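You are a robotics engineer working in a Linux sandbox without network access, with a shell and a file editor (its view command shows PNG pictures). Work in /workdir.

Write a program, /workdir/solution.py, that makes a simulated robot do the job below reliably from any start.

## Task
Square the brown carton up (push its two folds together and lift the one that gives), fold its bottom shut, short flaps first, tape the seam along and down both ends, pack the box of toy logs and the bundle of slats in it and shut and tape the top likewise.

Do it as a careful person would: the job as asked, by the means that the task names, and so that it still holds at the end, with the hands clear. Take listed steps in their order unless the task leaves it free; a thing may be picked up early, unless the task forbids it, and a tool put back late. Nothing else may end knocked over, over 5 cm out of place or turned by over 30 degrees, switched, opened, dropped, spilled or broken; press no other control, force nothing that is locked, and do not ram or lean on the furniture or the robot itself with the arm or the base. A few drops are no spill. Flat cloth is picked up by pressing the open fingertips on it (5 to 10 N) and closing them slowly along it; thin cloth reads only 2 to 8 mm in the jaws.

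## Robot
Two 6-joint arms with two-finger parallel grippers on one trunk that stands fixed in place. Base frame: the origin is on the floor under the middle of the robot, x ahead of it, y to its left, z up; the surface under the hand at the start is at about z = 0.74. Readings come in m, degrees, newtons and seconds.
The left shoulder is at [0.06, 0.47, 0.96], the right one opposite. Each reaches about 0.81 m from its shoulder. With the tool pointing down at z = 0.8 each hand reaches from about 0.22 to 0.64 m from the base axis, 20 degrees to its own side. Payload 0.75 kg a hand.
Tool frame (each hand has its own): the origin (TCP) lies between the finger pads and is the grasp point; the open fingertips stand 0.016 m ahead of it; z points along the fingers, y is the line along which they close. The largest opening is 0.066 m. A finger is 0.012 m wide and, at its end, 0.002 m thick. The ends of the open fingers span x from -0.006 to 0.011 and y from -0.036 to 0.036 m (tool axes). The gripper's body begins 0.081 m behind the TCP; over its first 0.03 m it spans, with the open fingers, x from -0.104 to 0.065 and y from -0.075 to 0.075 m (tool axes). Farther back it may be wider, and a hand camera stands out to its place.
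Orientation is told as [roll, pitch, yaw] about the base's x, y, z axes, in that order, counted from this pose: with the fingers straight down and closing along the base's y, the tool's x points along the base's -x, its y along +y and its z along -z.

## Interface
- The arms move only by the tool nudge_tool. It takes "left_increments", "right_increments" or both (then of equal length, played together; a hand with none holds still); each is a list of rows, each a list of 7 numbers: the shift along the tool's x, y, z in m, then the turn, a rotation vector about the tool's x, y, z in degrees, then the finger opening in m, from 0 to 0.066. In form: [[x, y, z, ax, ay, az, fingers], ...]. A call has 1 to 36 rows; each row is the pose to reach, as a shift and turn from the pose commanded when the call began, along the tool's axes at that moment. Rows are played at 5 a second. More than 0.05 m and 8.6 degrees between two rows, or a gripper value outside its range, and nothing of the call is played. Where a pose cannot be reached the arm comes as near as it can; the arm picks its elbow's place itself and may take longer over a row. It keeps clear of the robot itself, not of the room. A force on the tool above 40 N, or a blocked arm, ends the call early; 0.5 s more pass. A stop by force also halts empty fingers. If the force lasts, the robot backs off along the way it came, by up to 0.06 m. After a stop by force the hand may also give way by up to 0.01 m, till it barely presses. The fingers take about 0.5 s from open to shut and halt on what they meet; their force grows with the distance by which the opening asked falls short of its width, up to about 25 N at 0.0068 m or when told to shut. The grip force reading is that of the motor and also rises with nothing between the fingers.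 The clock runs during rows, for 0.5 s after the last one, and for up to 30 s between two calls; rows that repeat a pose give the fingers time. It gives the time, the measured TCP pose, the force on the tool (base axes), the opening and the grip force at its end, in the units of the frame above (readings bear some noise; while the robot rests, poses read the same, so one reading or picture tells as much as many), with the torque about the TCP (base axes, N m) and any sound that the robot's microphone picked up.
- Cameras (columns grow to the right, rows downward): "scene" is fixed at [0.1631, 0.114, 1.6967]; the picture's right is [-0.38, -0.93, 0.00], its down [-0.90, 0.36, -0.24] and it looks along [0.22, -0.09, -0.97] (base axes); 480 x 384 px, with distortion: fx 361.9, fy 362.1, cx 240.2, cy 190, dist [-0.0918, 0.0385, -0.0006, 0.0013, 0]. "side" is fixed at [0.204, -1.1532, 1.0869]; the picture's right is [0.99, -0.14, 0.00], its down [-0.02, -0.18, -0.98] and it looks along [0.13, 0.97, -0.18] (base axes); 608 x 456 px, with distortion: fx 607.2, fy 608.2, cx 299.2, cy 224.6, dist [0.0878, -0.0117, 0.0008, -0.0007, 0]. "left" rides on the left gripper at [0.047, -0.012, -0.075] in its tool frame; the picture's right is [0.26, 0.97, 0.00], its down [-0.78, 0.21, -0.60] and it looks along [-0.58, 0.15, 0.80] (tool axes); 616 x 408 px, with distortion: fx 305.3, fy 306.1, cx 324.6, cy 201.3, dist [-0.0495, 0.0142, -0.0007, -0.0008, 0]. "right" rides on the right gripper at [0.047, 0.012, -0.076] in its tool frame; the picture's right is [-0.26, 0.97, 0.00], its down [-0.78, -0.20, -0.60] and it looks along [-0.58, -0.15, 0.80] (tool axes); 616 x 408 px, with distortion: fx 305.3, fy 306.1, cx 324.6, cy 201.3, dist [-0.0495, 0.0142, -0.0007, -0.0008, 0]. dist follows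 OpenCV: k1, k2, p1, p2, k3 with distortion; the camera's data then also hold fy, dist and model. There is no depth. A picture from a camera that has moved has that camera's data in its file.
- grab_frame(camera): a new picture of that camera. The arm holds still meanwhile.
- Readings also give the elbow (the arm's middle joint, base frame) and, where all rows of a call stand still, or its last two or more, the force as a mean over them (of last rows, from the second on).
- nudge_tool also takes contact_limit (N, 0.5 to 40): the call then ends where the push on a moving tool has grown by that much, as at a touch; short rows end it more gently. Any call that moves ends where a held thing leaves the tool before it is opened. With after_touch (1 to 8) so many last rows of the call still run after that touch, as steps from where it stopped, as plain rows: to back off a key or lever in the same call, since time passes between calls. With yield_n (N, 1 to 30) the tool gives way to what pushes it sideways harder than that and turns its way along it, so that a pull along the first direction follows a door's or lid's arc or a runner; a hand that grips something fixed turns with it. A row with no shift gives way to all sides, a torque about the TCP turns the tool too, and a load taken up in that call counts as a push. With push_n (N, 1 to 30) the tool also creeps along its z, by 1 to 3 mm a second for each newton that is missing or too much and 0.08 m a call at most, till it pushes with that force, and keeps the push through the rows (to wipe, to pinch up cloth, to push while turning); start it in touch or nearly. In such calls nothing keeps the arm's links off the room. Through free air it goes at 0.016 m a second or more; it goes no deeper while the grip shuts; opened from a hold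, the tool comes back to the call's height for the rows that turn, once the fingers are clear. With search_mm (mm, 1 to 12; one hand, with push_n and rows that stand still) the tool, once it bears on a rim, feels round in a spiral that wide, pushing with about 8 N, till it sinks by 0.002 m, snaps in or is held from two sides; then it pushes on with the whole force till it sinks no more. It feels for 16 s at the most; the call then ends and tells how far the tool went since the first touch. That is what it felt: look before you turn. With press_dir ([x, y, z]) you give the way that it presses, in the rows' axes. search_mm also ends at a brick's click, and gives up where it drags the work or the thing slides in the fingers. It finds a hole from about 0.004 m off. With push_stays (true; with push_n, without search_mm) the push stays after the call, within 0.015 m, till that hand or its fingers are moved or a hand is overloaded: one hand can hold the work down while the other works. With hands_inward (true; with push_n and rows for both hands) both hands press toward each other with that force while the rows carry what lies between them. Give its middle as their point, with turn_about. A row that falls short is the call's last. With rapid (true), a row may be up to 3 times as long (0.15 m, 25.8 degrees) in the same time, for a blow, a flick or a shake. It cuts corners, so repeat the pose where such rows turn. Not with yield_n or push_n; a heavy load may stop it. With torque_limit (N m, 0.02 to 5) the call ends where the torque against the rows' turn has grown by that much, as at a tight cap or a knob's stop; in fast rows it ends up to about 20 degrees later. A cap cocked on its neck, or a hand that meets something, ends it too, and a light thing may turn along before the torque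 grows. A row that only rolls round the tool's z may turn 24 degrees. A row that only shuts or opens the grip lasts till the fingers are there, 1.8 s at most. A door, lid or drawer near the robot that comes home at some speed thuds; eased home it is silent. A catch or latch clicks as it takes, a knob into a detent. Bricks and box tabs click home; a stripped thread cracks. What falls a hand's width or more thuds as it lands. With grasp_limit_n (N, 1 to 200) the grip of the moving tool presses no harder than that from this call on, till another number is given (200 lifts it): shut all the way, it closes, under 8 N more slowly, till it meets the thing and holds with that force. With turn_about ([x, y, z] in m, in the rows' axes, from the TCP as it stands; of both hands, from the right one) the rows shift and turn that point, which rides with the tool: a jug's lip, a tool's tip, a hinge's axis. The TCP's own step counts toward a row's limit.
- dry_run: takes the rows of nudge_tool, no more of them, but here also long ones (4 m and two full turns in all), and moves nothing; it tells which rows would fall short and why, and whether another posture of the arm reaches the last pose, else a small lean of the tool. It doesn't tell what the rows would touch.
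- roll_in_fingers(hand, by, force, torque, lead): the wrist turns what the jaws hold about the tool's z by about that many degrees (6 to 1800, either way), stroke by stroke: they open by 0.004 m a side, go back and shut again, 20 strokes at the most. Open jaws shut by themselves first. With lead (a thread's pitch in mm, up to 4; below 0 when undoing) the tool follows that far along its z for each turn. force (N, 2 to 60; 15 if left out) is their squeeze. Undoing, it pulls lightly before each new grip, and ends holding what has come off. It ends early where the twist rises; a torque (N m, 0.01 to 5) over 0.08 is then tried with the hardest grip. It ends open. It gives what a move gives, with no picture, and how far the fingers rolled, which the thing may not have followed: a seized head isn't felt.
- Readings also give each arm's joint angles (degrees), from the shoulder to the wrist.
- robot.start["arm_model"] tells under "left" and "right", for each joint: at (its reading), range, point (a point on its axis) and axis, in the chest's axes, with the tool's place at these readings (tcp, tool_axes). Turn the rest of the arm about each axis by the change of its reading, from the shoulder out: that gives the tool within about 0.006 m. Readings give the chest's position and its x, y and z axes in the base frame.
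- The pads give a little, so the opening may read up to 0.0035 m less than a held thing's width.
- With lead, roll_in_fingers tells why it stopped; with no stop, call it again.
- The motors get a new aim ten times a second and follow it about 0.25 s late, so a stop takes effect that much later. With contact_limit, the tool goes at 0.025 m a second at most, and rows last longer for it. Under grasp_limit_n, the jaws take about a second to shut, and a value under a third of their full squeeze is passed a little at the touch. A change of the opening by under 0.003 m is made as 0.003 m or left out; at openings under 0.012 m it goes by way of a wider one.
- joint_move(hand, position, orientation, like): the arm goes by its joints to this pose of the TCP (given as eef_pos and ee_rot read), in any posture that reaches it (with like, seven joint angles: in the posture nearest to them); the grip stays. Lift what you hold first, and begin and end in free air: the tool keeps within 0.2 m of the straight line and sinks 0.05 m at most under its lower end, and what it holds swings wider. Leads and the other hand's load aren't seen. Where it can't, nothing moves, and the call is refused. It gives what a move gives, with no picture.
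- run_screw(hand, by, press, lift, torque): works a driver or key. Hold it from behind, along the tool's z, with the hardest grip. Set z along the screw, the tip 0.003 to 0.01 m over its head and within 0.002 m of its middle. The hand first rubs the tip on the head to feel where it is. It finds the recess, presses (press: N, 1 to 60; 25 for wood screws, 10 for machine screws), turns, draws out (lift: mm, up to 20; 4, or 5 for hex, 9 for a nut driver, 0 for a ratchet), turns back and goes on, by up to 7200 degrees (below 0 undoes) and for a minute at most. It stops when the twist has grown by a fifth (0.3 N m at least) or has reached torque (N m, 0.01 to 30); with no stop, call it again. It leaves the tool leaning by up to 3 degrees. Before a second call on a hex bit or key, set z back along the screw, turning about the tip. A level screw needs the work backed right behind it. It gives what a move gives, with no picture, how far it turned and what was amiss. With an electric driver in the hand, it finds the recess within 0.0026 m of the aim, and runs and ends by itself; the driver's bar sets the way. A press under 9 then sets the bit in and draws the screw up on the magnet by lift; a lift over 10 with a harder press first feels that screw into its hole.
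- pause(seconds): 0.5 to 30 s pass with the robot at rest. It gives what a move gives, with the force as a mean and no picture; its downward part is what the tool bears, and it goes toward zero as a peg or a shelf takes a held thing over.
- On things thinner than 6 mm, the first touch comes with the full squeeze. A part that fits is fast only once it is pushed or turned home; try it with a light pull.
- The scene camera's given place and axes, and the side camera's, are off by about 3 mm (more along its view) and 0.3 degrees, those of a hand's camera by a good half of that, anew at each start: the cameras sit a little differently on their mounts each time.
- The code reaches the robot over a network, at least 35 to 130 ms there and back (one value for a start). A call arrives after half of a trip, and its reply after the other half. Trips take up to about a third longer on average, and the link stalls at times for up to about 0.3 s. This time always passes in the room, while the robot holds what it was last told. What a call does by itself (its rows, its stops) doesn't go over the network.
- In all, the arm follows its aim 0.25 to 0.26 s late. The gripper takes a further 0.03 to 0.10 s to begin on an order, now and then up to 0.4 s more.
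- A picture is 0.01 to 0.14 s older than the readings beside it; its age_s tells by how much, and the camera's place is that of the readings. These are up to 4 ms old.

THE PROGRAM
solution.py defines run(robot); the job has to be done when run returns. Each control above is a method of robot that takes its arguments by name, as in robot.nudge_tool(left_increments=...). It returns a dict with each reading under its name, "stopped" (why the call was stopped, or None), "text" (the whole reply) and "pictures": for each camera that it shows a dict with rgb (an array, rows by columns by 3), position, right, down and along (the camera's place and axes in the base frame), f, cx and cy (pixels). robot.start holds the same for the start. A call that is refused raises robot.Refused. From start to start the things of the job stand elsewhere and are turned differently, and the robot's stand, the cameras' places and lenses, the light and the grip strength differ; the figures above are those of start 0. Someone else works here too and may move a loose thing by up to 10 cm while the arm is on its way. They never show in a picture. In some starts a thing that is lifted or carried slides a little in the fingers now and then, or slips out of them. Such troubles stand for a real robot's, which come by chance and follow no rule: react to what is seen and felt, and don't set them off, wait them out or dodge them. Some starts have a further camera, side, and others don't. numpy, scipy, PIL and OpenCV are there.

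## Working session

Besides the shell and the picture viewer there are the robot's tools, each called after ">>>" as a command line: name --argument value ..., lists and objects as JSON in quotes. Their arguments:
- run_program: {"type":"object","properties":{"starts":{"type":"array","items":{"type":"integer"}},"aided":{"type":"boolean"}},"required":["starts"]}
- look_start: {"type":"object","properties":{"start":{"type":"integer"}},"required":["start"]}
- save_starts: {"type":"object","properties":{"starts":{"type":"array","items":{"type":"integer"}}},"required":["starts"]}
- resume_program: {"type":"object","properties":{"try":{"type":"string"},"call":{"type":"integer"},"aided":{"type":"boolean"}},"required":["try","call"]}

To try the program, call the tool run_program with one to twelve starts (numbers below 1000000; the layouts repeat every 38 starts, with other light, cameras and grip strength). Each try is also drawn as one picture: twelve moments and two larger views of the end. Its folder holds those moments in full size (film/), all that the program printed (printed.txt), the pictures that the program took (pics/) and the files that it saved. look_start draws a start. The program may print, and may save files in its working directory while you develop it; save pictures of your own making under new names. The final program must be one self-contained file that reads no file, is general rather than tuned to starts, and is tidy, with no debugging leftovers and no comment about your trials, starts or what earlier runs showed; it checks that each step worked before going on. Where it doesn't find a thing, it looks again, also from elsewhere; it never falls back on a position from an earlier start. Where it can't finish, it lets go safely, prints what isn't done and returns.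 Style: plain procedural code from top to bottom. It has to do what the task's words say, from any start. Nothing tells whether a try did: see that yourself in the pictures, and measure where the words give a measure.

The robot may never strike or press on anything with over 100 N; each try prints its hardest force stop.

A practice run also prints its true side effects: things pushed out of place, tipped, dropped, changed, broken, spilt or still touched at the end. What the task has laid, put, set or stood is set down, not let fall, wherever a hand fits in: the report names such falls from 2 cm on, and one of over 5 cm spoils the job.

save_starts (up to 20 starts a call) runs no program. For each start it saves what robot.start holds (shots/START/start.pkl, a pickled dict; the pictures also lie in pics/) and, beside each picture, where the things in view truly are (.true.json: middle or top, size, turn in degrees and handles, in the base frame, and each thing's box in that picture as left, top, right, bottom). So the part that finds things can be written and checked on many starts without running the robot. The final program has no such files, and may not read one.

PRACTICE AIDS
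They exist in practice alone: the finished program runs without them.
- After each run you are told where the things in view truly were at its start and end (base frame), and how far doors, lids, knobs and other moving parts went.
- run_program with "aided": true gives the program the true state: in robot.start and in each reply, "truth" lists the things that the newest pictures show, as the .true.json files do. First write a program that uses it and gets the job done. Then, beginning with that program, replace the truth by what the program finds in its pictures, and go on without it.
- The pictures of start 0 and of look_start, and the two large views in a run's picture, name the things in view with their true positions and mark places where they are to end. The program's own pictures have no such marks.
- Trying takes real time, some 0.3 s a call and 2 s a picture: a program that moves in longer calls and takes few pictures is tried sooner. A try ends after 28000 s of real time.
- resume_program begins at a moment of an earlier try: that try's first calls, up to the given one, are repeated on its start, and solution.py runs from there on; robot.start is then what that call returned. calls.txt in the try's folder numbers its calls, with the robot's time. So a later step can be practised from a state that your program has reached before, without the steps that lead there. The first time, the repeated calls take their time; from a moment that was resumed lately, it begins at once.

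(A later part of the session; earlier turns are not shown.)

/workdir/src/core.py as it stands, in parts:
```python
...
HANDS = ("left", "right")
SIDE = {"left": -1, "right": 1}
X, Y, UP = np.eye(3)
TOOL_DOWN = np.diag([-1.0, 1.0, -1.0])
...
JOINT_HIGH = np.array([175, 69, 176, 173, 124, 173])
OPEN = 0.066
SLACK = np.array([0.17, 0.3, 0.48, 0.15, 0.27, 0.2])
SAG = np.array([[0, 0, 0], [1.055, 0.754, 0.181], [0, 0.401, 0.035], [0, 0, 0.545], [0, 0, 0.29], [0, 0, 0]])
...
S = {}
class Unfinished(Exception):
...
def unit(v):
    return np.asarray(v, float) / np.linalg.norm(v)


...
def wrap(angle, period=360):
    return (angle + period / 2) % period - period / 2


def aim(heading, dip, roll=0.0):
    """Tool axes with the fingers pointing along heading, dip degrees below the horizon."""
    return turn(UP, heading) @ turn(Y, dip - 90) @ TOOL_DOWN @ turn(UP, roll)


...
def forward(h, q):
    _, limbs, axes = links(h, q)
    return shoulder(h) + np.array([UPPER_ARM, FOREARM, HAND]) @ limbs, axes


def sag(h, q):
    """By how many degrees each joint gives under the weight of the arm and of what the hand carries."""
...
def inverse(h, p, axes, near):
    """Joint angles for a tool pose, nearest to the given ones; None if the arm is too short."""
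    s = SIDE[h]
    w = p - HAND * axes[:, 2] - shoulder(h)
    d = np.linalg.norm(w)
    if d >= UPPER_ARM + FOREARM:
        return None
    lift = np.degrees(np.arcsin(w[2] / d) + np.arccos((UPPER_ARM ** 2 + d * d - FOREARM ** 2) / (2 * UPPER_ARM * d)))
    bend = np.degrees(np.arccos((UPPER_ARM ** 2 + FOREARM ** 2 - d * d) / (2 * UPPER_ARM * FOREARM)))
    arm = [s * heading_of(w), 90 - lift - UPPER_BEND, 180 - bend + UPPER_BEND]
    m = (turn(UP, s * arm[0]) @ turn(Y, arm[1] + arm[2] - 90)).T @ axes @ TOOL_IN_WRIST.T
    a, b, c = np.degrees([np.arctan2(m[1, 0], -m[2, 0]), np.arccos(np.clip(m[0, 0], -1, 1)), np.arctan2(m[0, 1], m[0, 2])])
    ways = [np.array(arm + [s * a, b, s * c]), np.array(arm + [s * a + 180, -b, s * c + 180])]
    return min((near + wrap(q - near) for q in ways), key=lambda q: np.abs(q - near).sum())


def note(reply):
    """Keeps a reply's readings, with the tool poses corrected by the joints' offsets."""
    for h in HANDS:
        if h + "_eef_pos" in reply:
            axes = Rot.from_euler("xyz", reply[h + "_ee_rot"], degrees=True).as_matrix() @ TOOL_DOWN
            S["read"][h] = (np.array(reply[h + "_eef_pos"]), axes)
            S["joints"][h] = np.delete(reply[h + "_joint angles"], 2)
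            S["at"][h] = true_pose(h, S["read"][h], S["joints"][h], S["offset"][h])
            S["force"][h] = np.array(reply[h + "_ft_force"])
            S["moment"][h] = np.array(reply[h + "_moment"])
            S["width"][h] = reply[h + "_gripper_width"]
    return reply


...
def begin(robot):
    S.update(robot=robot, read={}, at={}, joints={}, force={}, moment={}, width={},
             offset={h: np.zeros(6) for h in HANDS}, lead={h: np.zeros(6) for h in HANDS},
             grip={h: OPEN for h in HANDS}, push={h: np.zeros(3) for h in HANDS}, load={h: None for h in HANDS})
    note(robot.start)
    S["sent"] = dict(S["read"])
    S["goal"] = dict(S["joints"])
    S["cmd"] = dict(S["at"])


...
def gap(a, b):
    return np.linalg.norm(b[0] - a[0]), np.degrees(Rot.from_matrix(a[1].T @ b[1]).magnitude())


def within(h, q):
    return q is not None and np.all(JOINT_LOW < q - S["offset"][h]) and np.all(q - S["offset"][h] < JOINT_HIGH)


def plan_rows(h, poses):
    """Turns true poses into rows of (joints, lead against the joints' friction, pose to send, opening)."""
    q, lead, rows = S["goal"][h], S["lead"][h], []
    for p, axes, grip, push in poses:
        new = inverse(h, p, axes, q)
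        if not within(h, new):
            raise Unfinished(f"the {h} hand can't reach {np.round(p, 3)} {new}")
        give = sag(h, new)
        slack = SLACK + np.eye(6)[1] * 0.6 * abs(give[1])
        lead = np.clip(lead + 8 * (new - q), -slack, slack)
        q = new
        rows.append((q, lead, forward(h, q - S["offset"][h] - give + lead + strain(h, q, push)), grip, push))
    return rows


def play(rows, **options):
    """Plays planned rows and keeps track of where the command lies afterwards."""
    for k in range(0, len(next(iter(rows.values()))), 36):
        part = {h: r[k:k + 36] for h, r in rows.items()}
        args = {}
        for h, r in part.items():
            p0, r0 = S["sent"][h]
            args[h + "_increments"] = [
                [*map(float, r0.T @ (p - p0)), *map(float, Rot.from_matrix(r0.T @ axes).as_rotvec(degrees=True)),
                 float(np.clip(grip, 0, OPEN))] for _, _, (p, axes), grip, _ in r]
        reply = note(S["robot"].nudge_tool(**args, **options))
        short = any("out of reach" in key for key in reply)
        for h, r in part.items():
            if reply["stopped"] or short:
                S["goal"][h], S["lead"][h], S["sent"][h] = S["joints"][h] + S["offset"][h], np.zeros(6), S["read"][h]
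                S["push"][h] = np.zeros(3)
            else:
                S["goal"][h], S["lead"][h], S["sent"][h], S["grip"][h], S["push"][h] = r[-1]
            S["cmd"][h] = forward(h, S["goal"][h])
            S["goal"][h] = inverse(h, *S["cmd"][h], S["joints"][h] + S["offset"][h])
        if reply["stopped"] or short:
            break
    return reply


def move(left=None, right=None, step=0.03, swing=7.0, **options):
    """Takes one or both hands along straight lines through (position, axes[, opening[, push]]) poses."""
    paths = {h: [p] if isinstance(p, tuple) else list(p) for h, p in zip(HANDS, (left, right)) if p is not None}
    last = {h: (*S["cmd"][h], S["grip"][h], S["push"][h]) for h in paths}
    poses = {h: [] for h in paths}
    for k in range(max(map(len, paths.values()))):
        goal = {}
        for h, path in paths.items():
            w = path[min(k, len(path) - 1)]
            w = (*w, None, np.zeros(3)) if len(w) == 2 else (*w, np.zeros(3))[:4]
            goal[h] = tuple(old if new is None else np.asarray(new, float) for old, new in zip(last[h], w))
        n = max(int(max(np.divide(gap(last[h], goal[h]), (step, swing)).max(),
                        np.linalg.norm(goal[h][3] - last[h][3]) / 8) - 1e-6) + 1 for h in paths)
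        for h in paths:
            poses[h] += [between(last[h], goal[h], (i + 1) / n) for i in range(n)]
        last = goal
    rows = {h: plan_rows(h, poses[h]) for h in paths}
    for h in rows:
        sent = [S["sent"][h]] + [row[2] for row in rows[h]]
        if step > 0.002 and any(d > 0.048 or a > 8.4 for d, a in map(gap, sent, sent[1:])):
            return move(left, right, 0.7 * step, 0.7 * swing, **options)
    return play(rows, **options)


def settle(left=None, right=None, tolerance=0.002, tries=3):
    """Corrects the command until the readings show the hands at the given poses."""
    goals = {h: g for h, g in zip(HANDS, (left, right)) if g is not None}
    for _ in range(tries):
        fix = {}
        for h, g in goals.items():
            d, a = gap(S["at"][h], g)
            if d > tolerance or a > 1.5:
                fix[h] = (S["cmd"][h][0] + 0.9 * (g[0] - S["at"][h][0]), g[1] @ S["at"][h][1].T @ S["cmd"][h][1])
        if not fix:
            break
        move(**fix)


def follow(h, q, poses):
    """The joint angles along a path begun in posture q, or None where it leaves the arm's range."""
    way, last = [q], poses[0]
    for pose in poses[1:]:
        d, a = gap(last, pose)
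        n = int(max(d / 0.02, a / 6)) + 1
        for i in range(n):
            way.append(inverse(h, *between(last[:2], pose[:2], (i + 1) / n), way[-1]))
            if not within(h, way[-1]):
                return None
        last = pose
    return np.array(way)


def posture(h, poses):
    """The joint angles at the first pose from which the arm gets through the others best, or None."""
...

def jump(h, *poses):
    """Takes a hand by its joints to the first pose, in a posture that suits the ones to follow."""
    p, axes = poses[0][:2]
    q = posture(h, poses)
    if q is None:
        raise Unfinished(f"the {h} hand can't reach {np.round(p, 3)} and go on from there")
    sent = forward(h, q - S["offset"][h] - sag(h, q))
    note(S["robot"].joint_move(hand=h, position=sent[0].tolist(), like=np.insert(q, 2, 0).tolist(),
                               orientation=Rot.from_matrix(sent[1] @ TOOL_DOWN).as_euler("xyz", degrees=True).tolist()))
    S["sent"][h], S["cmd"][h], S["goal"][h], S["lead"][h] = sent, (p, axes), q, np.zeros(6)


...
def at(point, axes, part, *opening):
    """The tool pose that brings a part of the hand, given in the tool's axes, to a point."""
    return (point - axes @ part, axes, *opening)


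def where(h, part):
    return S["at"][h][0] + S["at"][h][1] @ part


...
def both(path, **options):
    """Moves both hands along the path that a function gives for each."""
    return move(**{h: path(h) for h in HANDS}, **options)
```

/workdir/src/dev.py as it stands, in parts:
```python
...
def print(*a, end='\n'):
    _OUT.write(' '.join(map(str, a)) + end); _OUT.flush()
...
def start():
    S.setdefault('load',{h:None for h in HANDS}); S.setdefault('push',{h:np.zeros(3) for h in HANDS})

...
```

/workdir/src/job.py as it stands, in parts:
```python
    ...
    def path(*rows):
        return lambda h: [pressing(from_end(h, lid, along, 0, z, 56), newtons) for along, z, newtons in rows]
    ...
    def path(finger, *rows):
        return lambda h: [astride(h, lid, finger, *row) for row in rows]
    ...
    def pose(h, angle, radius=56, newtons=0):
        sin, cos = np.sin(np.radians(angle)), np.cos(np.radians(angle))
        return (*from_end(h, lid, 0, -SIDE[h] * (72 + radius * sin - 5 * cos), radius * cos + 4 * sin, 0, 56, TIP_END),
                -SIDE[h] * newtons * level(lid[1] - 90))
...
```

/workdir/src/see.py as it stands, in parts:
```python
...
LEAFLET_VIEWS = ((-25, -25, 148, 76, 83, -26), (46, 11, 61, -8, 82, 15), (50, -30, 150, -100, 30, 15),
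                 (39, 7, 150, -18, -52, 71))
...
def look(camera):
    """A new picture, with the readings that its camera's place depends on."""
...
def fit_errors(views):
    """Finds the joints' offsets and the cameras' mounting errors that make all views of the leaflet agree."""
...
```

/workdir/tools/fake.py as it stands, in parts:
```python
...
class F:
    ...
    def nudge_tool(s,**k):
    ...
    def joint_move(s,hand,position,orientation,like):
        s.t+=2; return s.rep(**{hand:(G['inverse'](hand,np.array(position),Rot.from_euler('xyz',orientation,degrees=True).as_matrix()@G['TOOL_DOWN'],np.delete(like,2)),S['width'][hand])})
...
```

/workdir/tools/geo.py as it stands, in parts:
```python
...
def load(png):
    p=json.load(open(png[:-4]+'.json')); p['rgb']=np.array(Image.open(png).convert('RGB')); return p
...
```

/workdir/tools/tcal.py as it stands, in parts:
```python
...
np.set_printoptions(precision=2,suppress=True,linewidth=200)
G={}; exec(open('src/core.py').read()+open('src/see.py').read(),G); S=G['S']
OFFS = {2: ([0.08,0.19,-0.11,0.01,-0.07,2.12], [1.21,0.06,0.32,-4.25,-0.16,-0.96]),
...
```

```bash
cd /workdir; cp src/job.py src/job_h1.py; cp src/core.py src/core_h1.py; cp src/dev.py src/dev_h1.py; python3 - <<'E'
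s=open('src/core.py').read()
s=s.replace('''    return min((near + wrap(q - near) for q in ways), key=lambda q: np.abs(q - near).sum())
''','''    ways = sorted((near + wrap(q - near) for q in ways), key=lambda q: np.abs(q - near).sum())
    return ways[0] if within(h, ways[0]) or abs(near[4]) > 20 else wrap(ways[1])
''')
s=s.replace('''            S["moment"][h] = np.array(reply[h + "_moment"])
''','')
s=s.replace('''            S["width"][h] = reply[h + "_gripper_width"]
    return reply''','''            S["width"][h] = reply[h + "_gripper_width"]
    S["heard"] += reply.get("heard", "")
    return reply''')
s=s.replace('''force={}, moment={}, width={},
''','''force={}, width={}, heard="", things={},
             mount={camera: np.zeros(6) for camera in CAMERAS},
''')
s=s.replace('''SIDE = {''','''CAMERAS = ("scene", *HANDS)
SIDE = {''')
a=s.index('def play('); b=s.index('def move(')
s=s[:a]+'''def play(rows):
    """Plays planned rows and keeps track of where the command lies afterwards."""
    for k in range(0, len(next(iter(rows.values()))), 36):
        part = {h: r[k:k + 36] for h, r in rows.items()}
        args = {}
        for h, r in part.items():
            p0, r0 = S["sent"][h]
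            args[h + "_increments"] = [
                [*map(float, r0.T @ (p - p0)), *map(float, Rot.from_matrix(r0.T @ axes).as_rotvec(degrees=True)),
                 float(np.clip(grip, 0, OPEN))] for _, _, (p, axes), grip, _ in r]
        reply = note(S["robot"].nudge_tool(**args))
        short = next((f"{key}: {text}" for key, text in reply.items() if "out of reach" in key), None)
        if reply["stopped"] or short:
            for h in HANDS if reply["stopped"] else part:
                rest_at(h, S["joints"][h] + S["offset"][h])
            raise Unfinished(reply["stopped"] or short)
        for h, r in part.items():
            S["goal"][h], S["lead"][h], S["sent"][h], S["grip"][h], S["push"][h] = r[-1]
            S["cmd"][h] = forward(h, S["goal"][h])
            S["goal"][h] = inverse(h, *S["cmd"][h], S["joints"][h] + S["offset"][h])


def rest_at(h, q):
    """Notes that the command lies where it holds the arm at these true joint angles."""
    S["goal"][h], S["cmd"][h], S["sent"][h] = q, forward(h, q), forward(h, q - S["offset"][h] - sag(h, q))
    S["lead"][h], S["push"][h] = np.zeros(6), np.zeros(3)


'''+s[b:]
s=s.replace('swing=7.0, **options):','swing=7.0):').replace('0.7 * swing, **options)','0.7 * swing)').replace('    return play(rows, **options)','    play(rows)')
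a=s.index('def settle('); b=s.index('def follow(')
s=s[:a]+s[b:]
a=s.index('def jump('); b=s.index('def at(')
s=s[:a]+'''def swing_to(h, q):
    """Takes an arm by its joints to these joint angles; tells whether the robot found a way."""
    p, axes = forward(h, q - S["offset"][h] - sag(h, q))
    try:
        reply = note(S["robot"].joint_move(
            hand=h, position=p.tolist(), like=np.insert(q, 2, 0).tolist(),
            orientation=Rot.from_matrix(axes @ TOOL_DOWN).as_euler("xyz", degrees=True).tolist()))
    except S["robot"].Refused:
        return False
    if reply["stopped"]:
        for hand in HANDS:
            rest_at(hand, S["joints"][hand] + S["offset"][hand])
        raise Unfinished(reply["stopped"])
    rest_at(h, q)
    return True


def jump(h, *poses):
    """Takes a hand through free air to the first pose, in a posture that suits the ones to follow."""
    q = posture(h, poses)
    if q is None:
        raise Unfinished(f"the {h} hand can't reach {np.round(poses[0][0], 3)} and go on from there")
    way = follow(h, S["goal"][h], [S["cmd"][h], poses[0]])
    if way is not None and np.abs(way[-1] - q).max() < 1 and np.abs(np.diff(way, axis=0)).max() < 20:
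        move(**{h: poses[0]}, step=0.04, swing=8)
    elif swing_to(h, q) or swing_to(h, np.array(NEUTRAL)) and swing_to(h, q):
        move(**{h: poses[0]})
    else:
        raise Unfinished(f"the {h} arm finds no way to {np.round(poses[0][0], 3)}")


def clearance(poses, without=None):
    """How near the hand comes in these poses to the things that have been seen."""
    points = np.concatenate([pose[0] + HAND_POINTS @ pose[1].T for pose in poses])
    return min((np.abs((points - centre) @ axes) - size / 2).max(axis=1).min()
               for name, (centre, axes, size) in S["things"].items() if name != without)


'''+s[b:]
s=s.replace('''OPEN = 0.066
''','''NEUTRAL = (10.0, -5.0, 95.0, 0.0, 80.0, 0.0)
OPEN = 0.066
HAND_POINTS = np.array([(x, y, z) for xs, ys, zs in (((0.002,), (-0.036, 0.036), (0.016, -0.02, -0.05)),
                                                     ((-0.03, 0.03), (-0.075, -0.025, 0.025, 0.075), (-0.081, -0.14)),
                                                     ((-0.104, -0.07, 0.065), (-0.025, 0.025), (-0.078, -0.115)),
                                                     ((-0.035, 0.035), (-0.035, 0.035), (-0.2,)))
                        for x in xs for y in ys for z in zs])
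''')
s=s.replace('''    return move(**{h: path(h) for h in HANDS}, **options)''','''    move(**{h: path(h) for h in HANDS}, **options)''')
s=s.replace('''can't reach {np.round(p, 3)} {new}")''','''can't reach {np.round(p, 3)}")''')
open('src/core.py','w').write(s)
E
cat >> src/see.py <<'E'


def calibrate():
    """Looks at the leaflet from several postures to learn how far the readings are off."""
    views = []
    for h in HANDS:
        move(**{h: (np.array([0.36, -0.42 * SIDE[h], 1.12]), aim(0, 80))}, step=0.04, swing=8)
    for nod in (0, 6):
        views.append(look("scene"))
        for h in HANDS:
            for q in LEAFLET_VIEWS:
                if swing_to(h, np.add(q, [0, 0, 0, 0, nod, 0.0])):
                    views.append(look(h))
            jump(h, LOOKOUT[h])
        if fit_errors(views):
            return
    raise Unfinished("the cameras don't show the leaflet well enough to calibrate the arms")


LOOKOUT = {"left": (np.array([0.36, 0.22, 1.18]), aim(-85, 82), OPEN),
           "right": (np.array([0.46, -0.36, 1.16]), aim(105, 82), OPEN)}


def survey():
    """Pictures from all cameras, with the hands clear of the work."""
    for h in HANDS:
        if gap(S["cmd"][h], LOOKOUT[h])[0] > 0.002:
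            jump(h, LOOKOUT[h])
    return [look(camera) for camera in CAMERAS]
E
cat > /tmp/c.py <<'E'
import sys,pickle,numpy as np
np.set_printoptions(precision=3,suppress=True,linewidth=200)
exec(open('src/core.py').read()+open('src/see.py').read())
class R: start=pickle.load(open('shots/2/start.pkl','rb'))
begin(R)
for h in HANDS:
    print(h,posture(h,[LOOKOUT[h]]).round(),forward(h,np.array(NEUTRAL))[0])
    qs=[posture(h,[(np.array([0.36, -0.42 * SIDE[h], 1.12]), aim(0, 80))])]+[np.array(q,float) for q in LEAFLET_VIEWS]+[posture(h,[LOOKOUT[h]])]
    for a,b in zip(qs,qs[1:]):
        P=[forward(h,a+(b-a)*t) for t in np.linspace(0,1,21)]; pts=np.concatenate([p+HAND_POINTS@r.T for p,r in P]); T=np.array([p for p,r in P])
        d=unit(T[-1]-T[0]); dev=np.linalg.norm(np.cross(T-T[0],d),axis=1).max()
        leaf=np.where(pts[:,2]<1.03,0.52+0.6*(pts[:,2]-0.74)-pts[:,0],1).min()
        print('  ',b.round(),T[-1],'zmin %.3f sink %.3f dev %.2f leaf %.2f deck %.3f ymin %.2f'%(pts[:,2].min(),min(T[0,2],T[-1,2])-T[:,2].min(),dev,leaf,np.maximum(pts[:,0]-0.175,pts[:,2]-0.83).min(),(-SIDE[h]*pts[:,1]).min()))
E
python3 /tmp/c.py
```

```text
left [ 37.   8.  57.   6. 110. -46.] [0.422 0.406 1.067]
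   [-25. -25. 148.  76.  83. -26.] [0.298 0.369 1.04 ] zmin 0.987 sink 0.003 dev 0.01 leaf 0.33 deck 0.157 ymin 0.33
   [46. 11. 61. -8. 82. 15.] [0.419 0.138 1.158] zmin 0.987 sink 0.000 dev 0.04 leaf 0.33 deck 0.157 ymin 0.08
   [  50.  -30.  150. -100.   30.   15.] [0.341 0.288 1.028] zmin 0.984 sink 0.000 dev 0.08 leaf 0.32 deck 0.154 ymin 0.08
   [ 39.   7. 150. -18. -52.  71.] [0.339 0.181 0.92 ] zmin 0.864 sink 0.015 dev 0.06 leaf 0.25 deck 0.058 ymin 0.14
   [ 37.   8.  57.   6. 110. -46.] [0.36 0.22 1.18] zmin 0.864 sink 0.001 dev 0.12 leaf 0.16 deck 0.072 ymin 0.10
right [ 12.  17.  48.   9. 115. -90.] [ 0.422 -0.406  1.067]
   [-25. -25. 148.  76.  83. -26.] [ 0.298 -0.369  1.04 ] zmin 0.987 sink 0.003 dev 0.01 leaf 0.33 deck 0.157 ymin 0.33
   [46. 11. 61. -8. 82. 15.] [ 0.419 -0.138  1.158] zmin 0.987 sink 0.000 dev 0.04 leaf 0.33 deck 0.157 ymin 0.08
   [  50.  -30.  150. -100.   30.   15.] [ 0.341 -0.288  1.028] zmin 0.984 sink 0.000 dev 0.08 leaf 0.32 deck 0.154 ymin 0.08
   [ 39.   7. 150. -18. -52.  71.] [ 0.339 -0.181  0.92 ] zmin 0.864 sink 0.015 dev 0.06 leaf 0.25 deck 0.058 ymin 0.14
   [ 12.  17.  48.   9. 115. -90.] [ 0.46 -0.36  1.16] zmin 0.864 sink 0.003 dev 0.15 leaf 0.09 deck 0.072 ymin 0.15
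```

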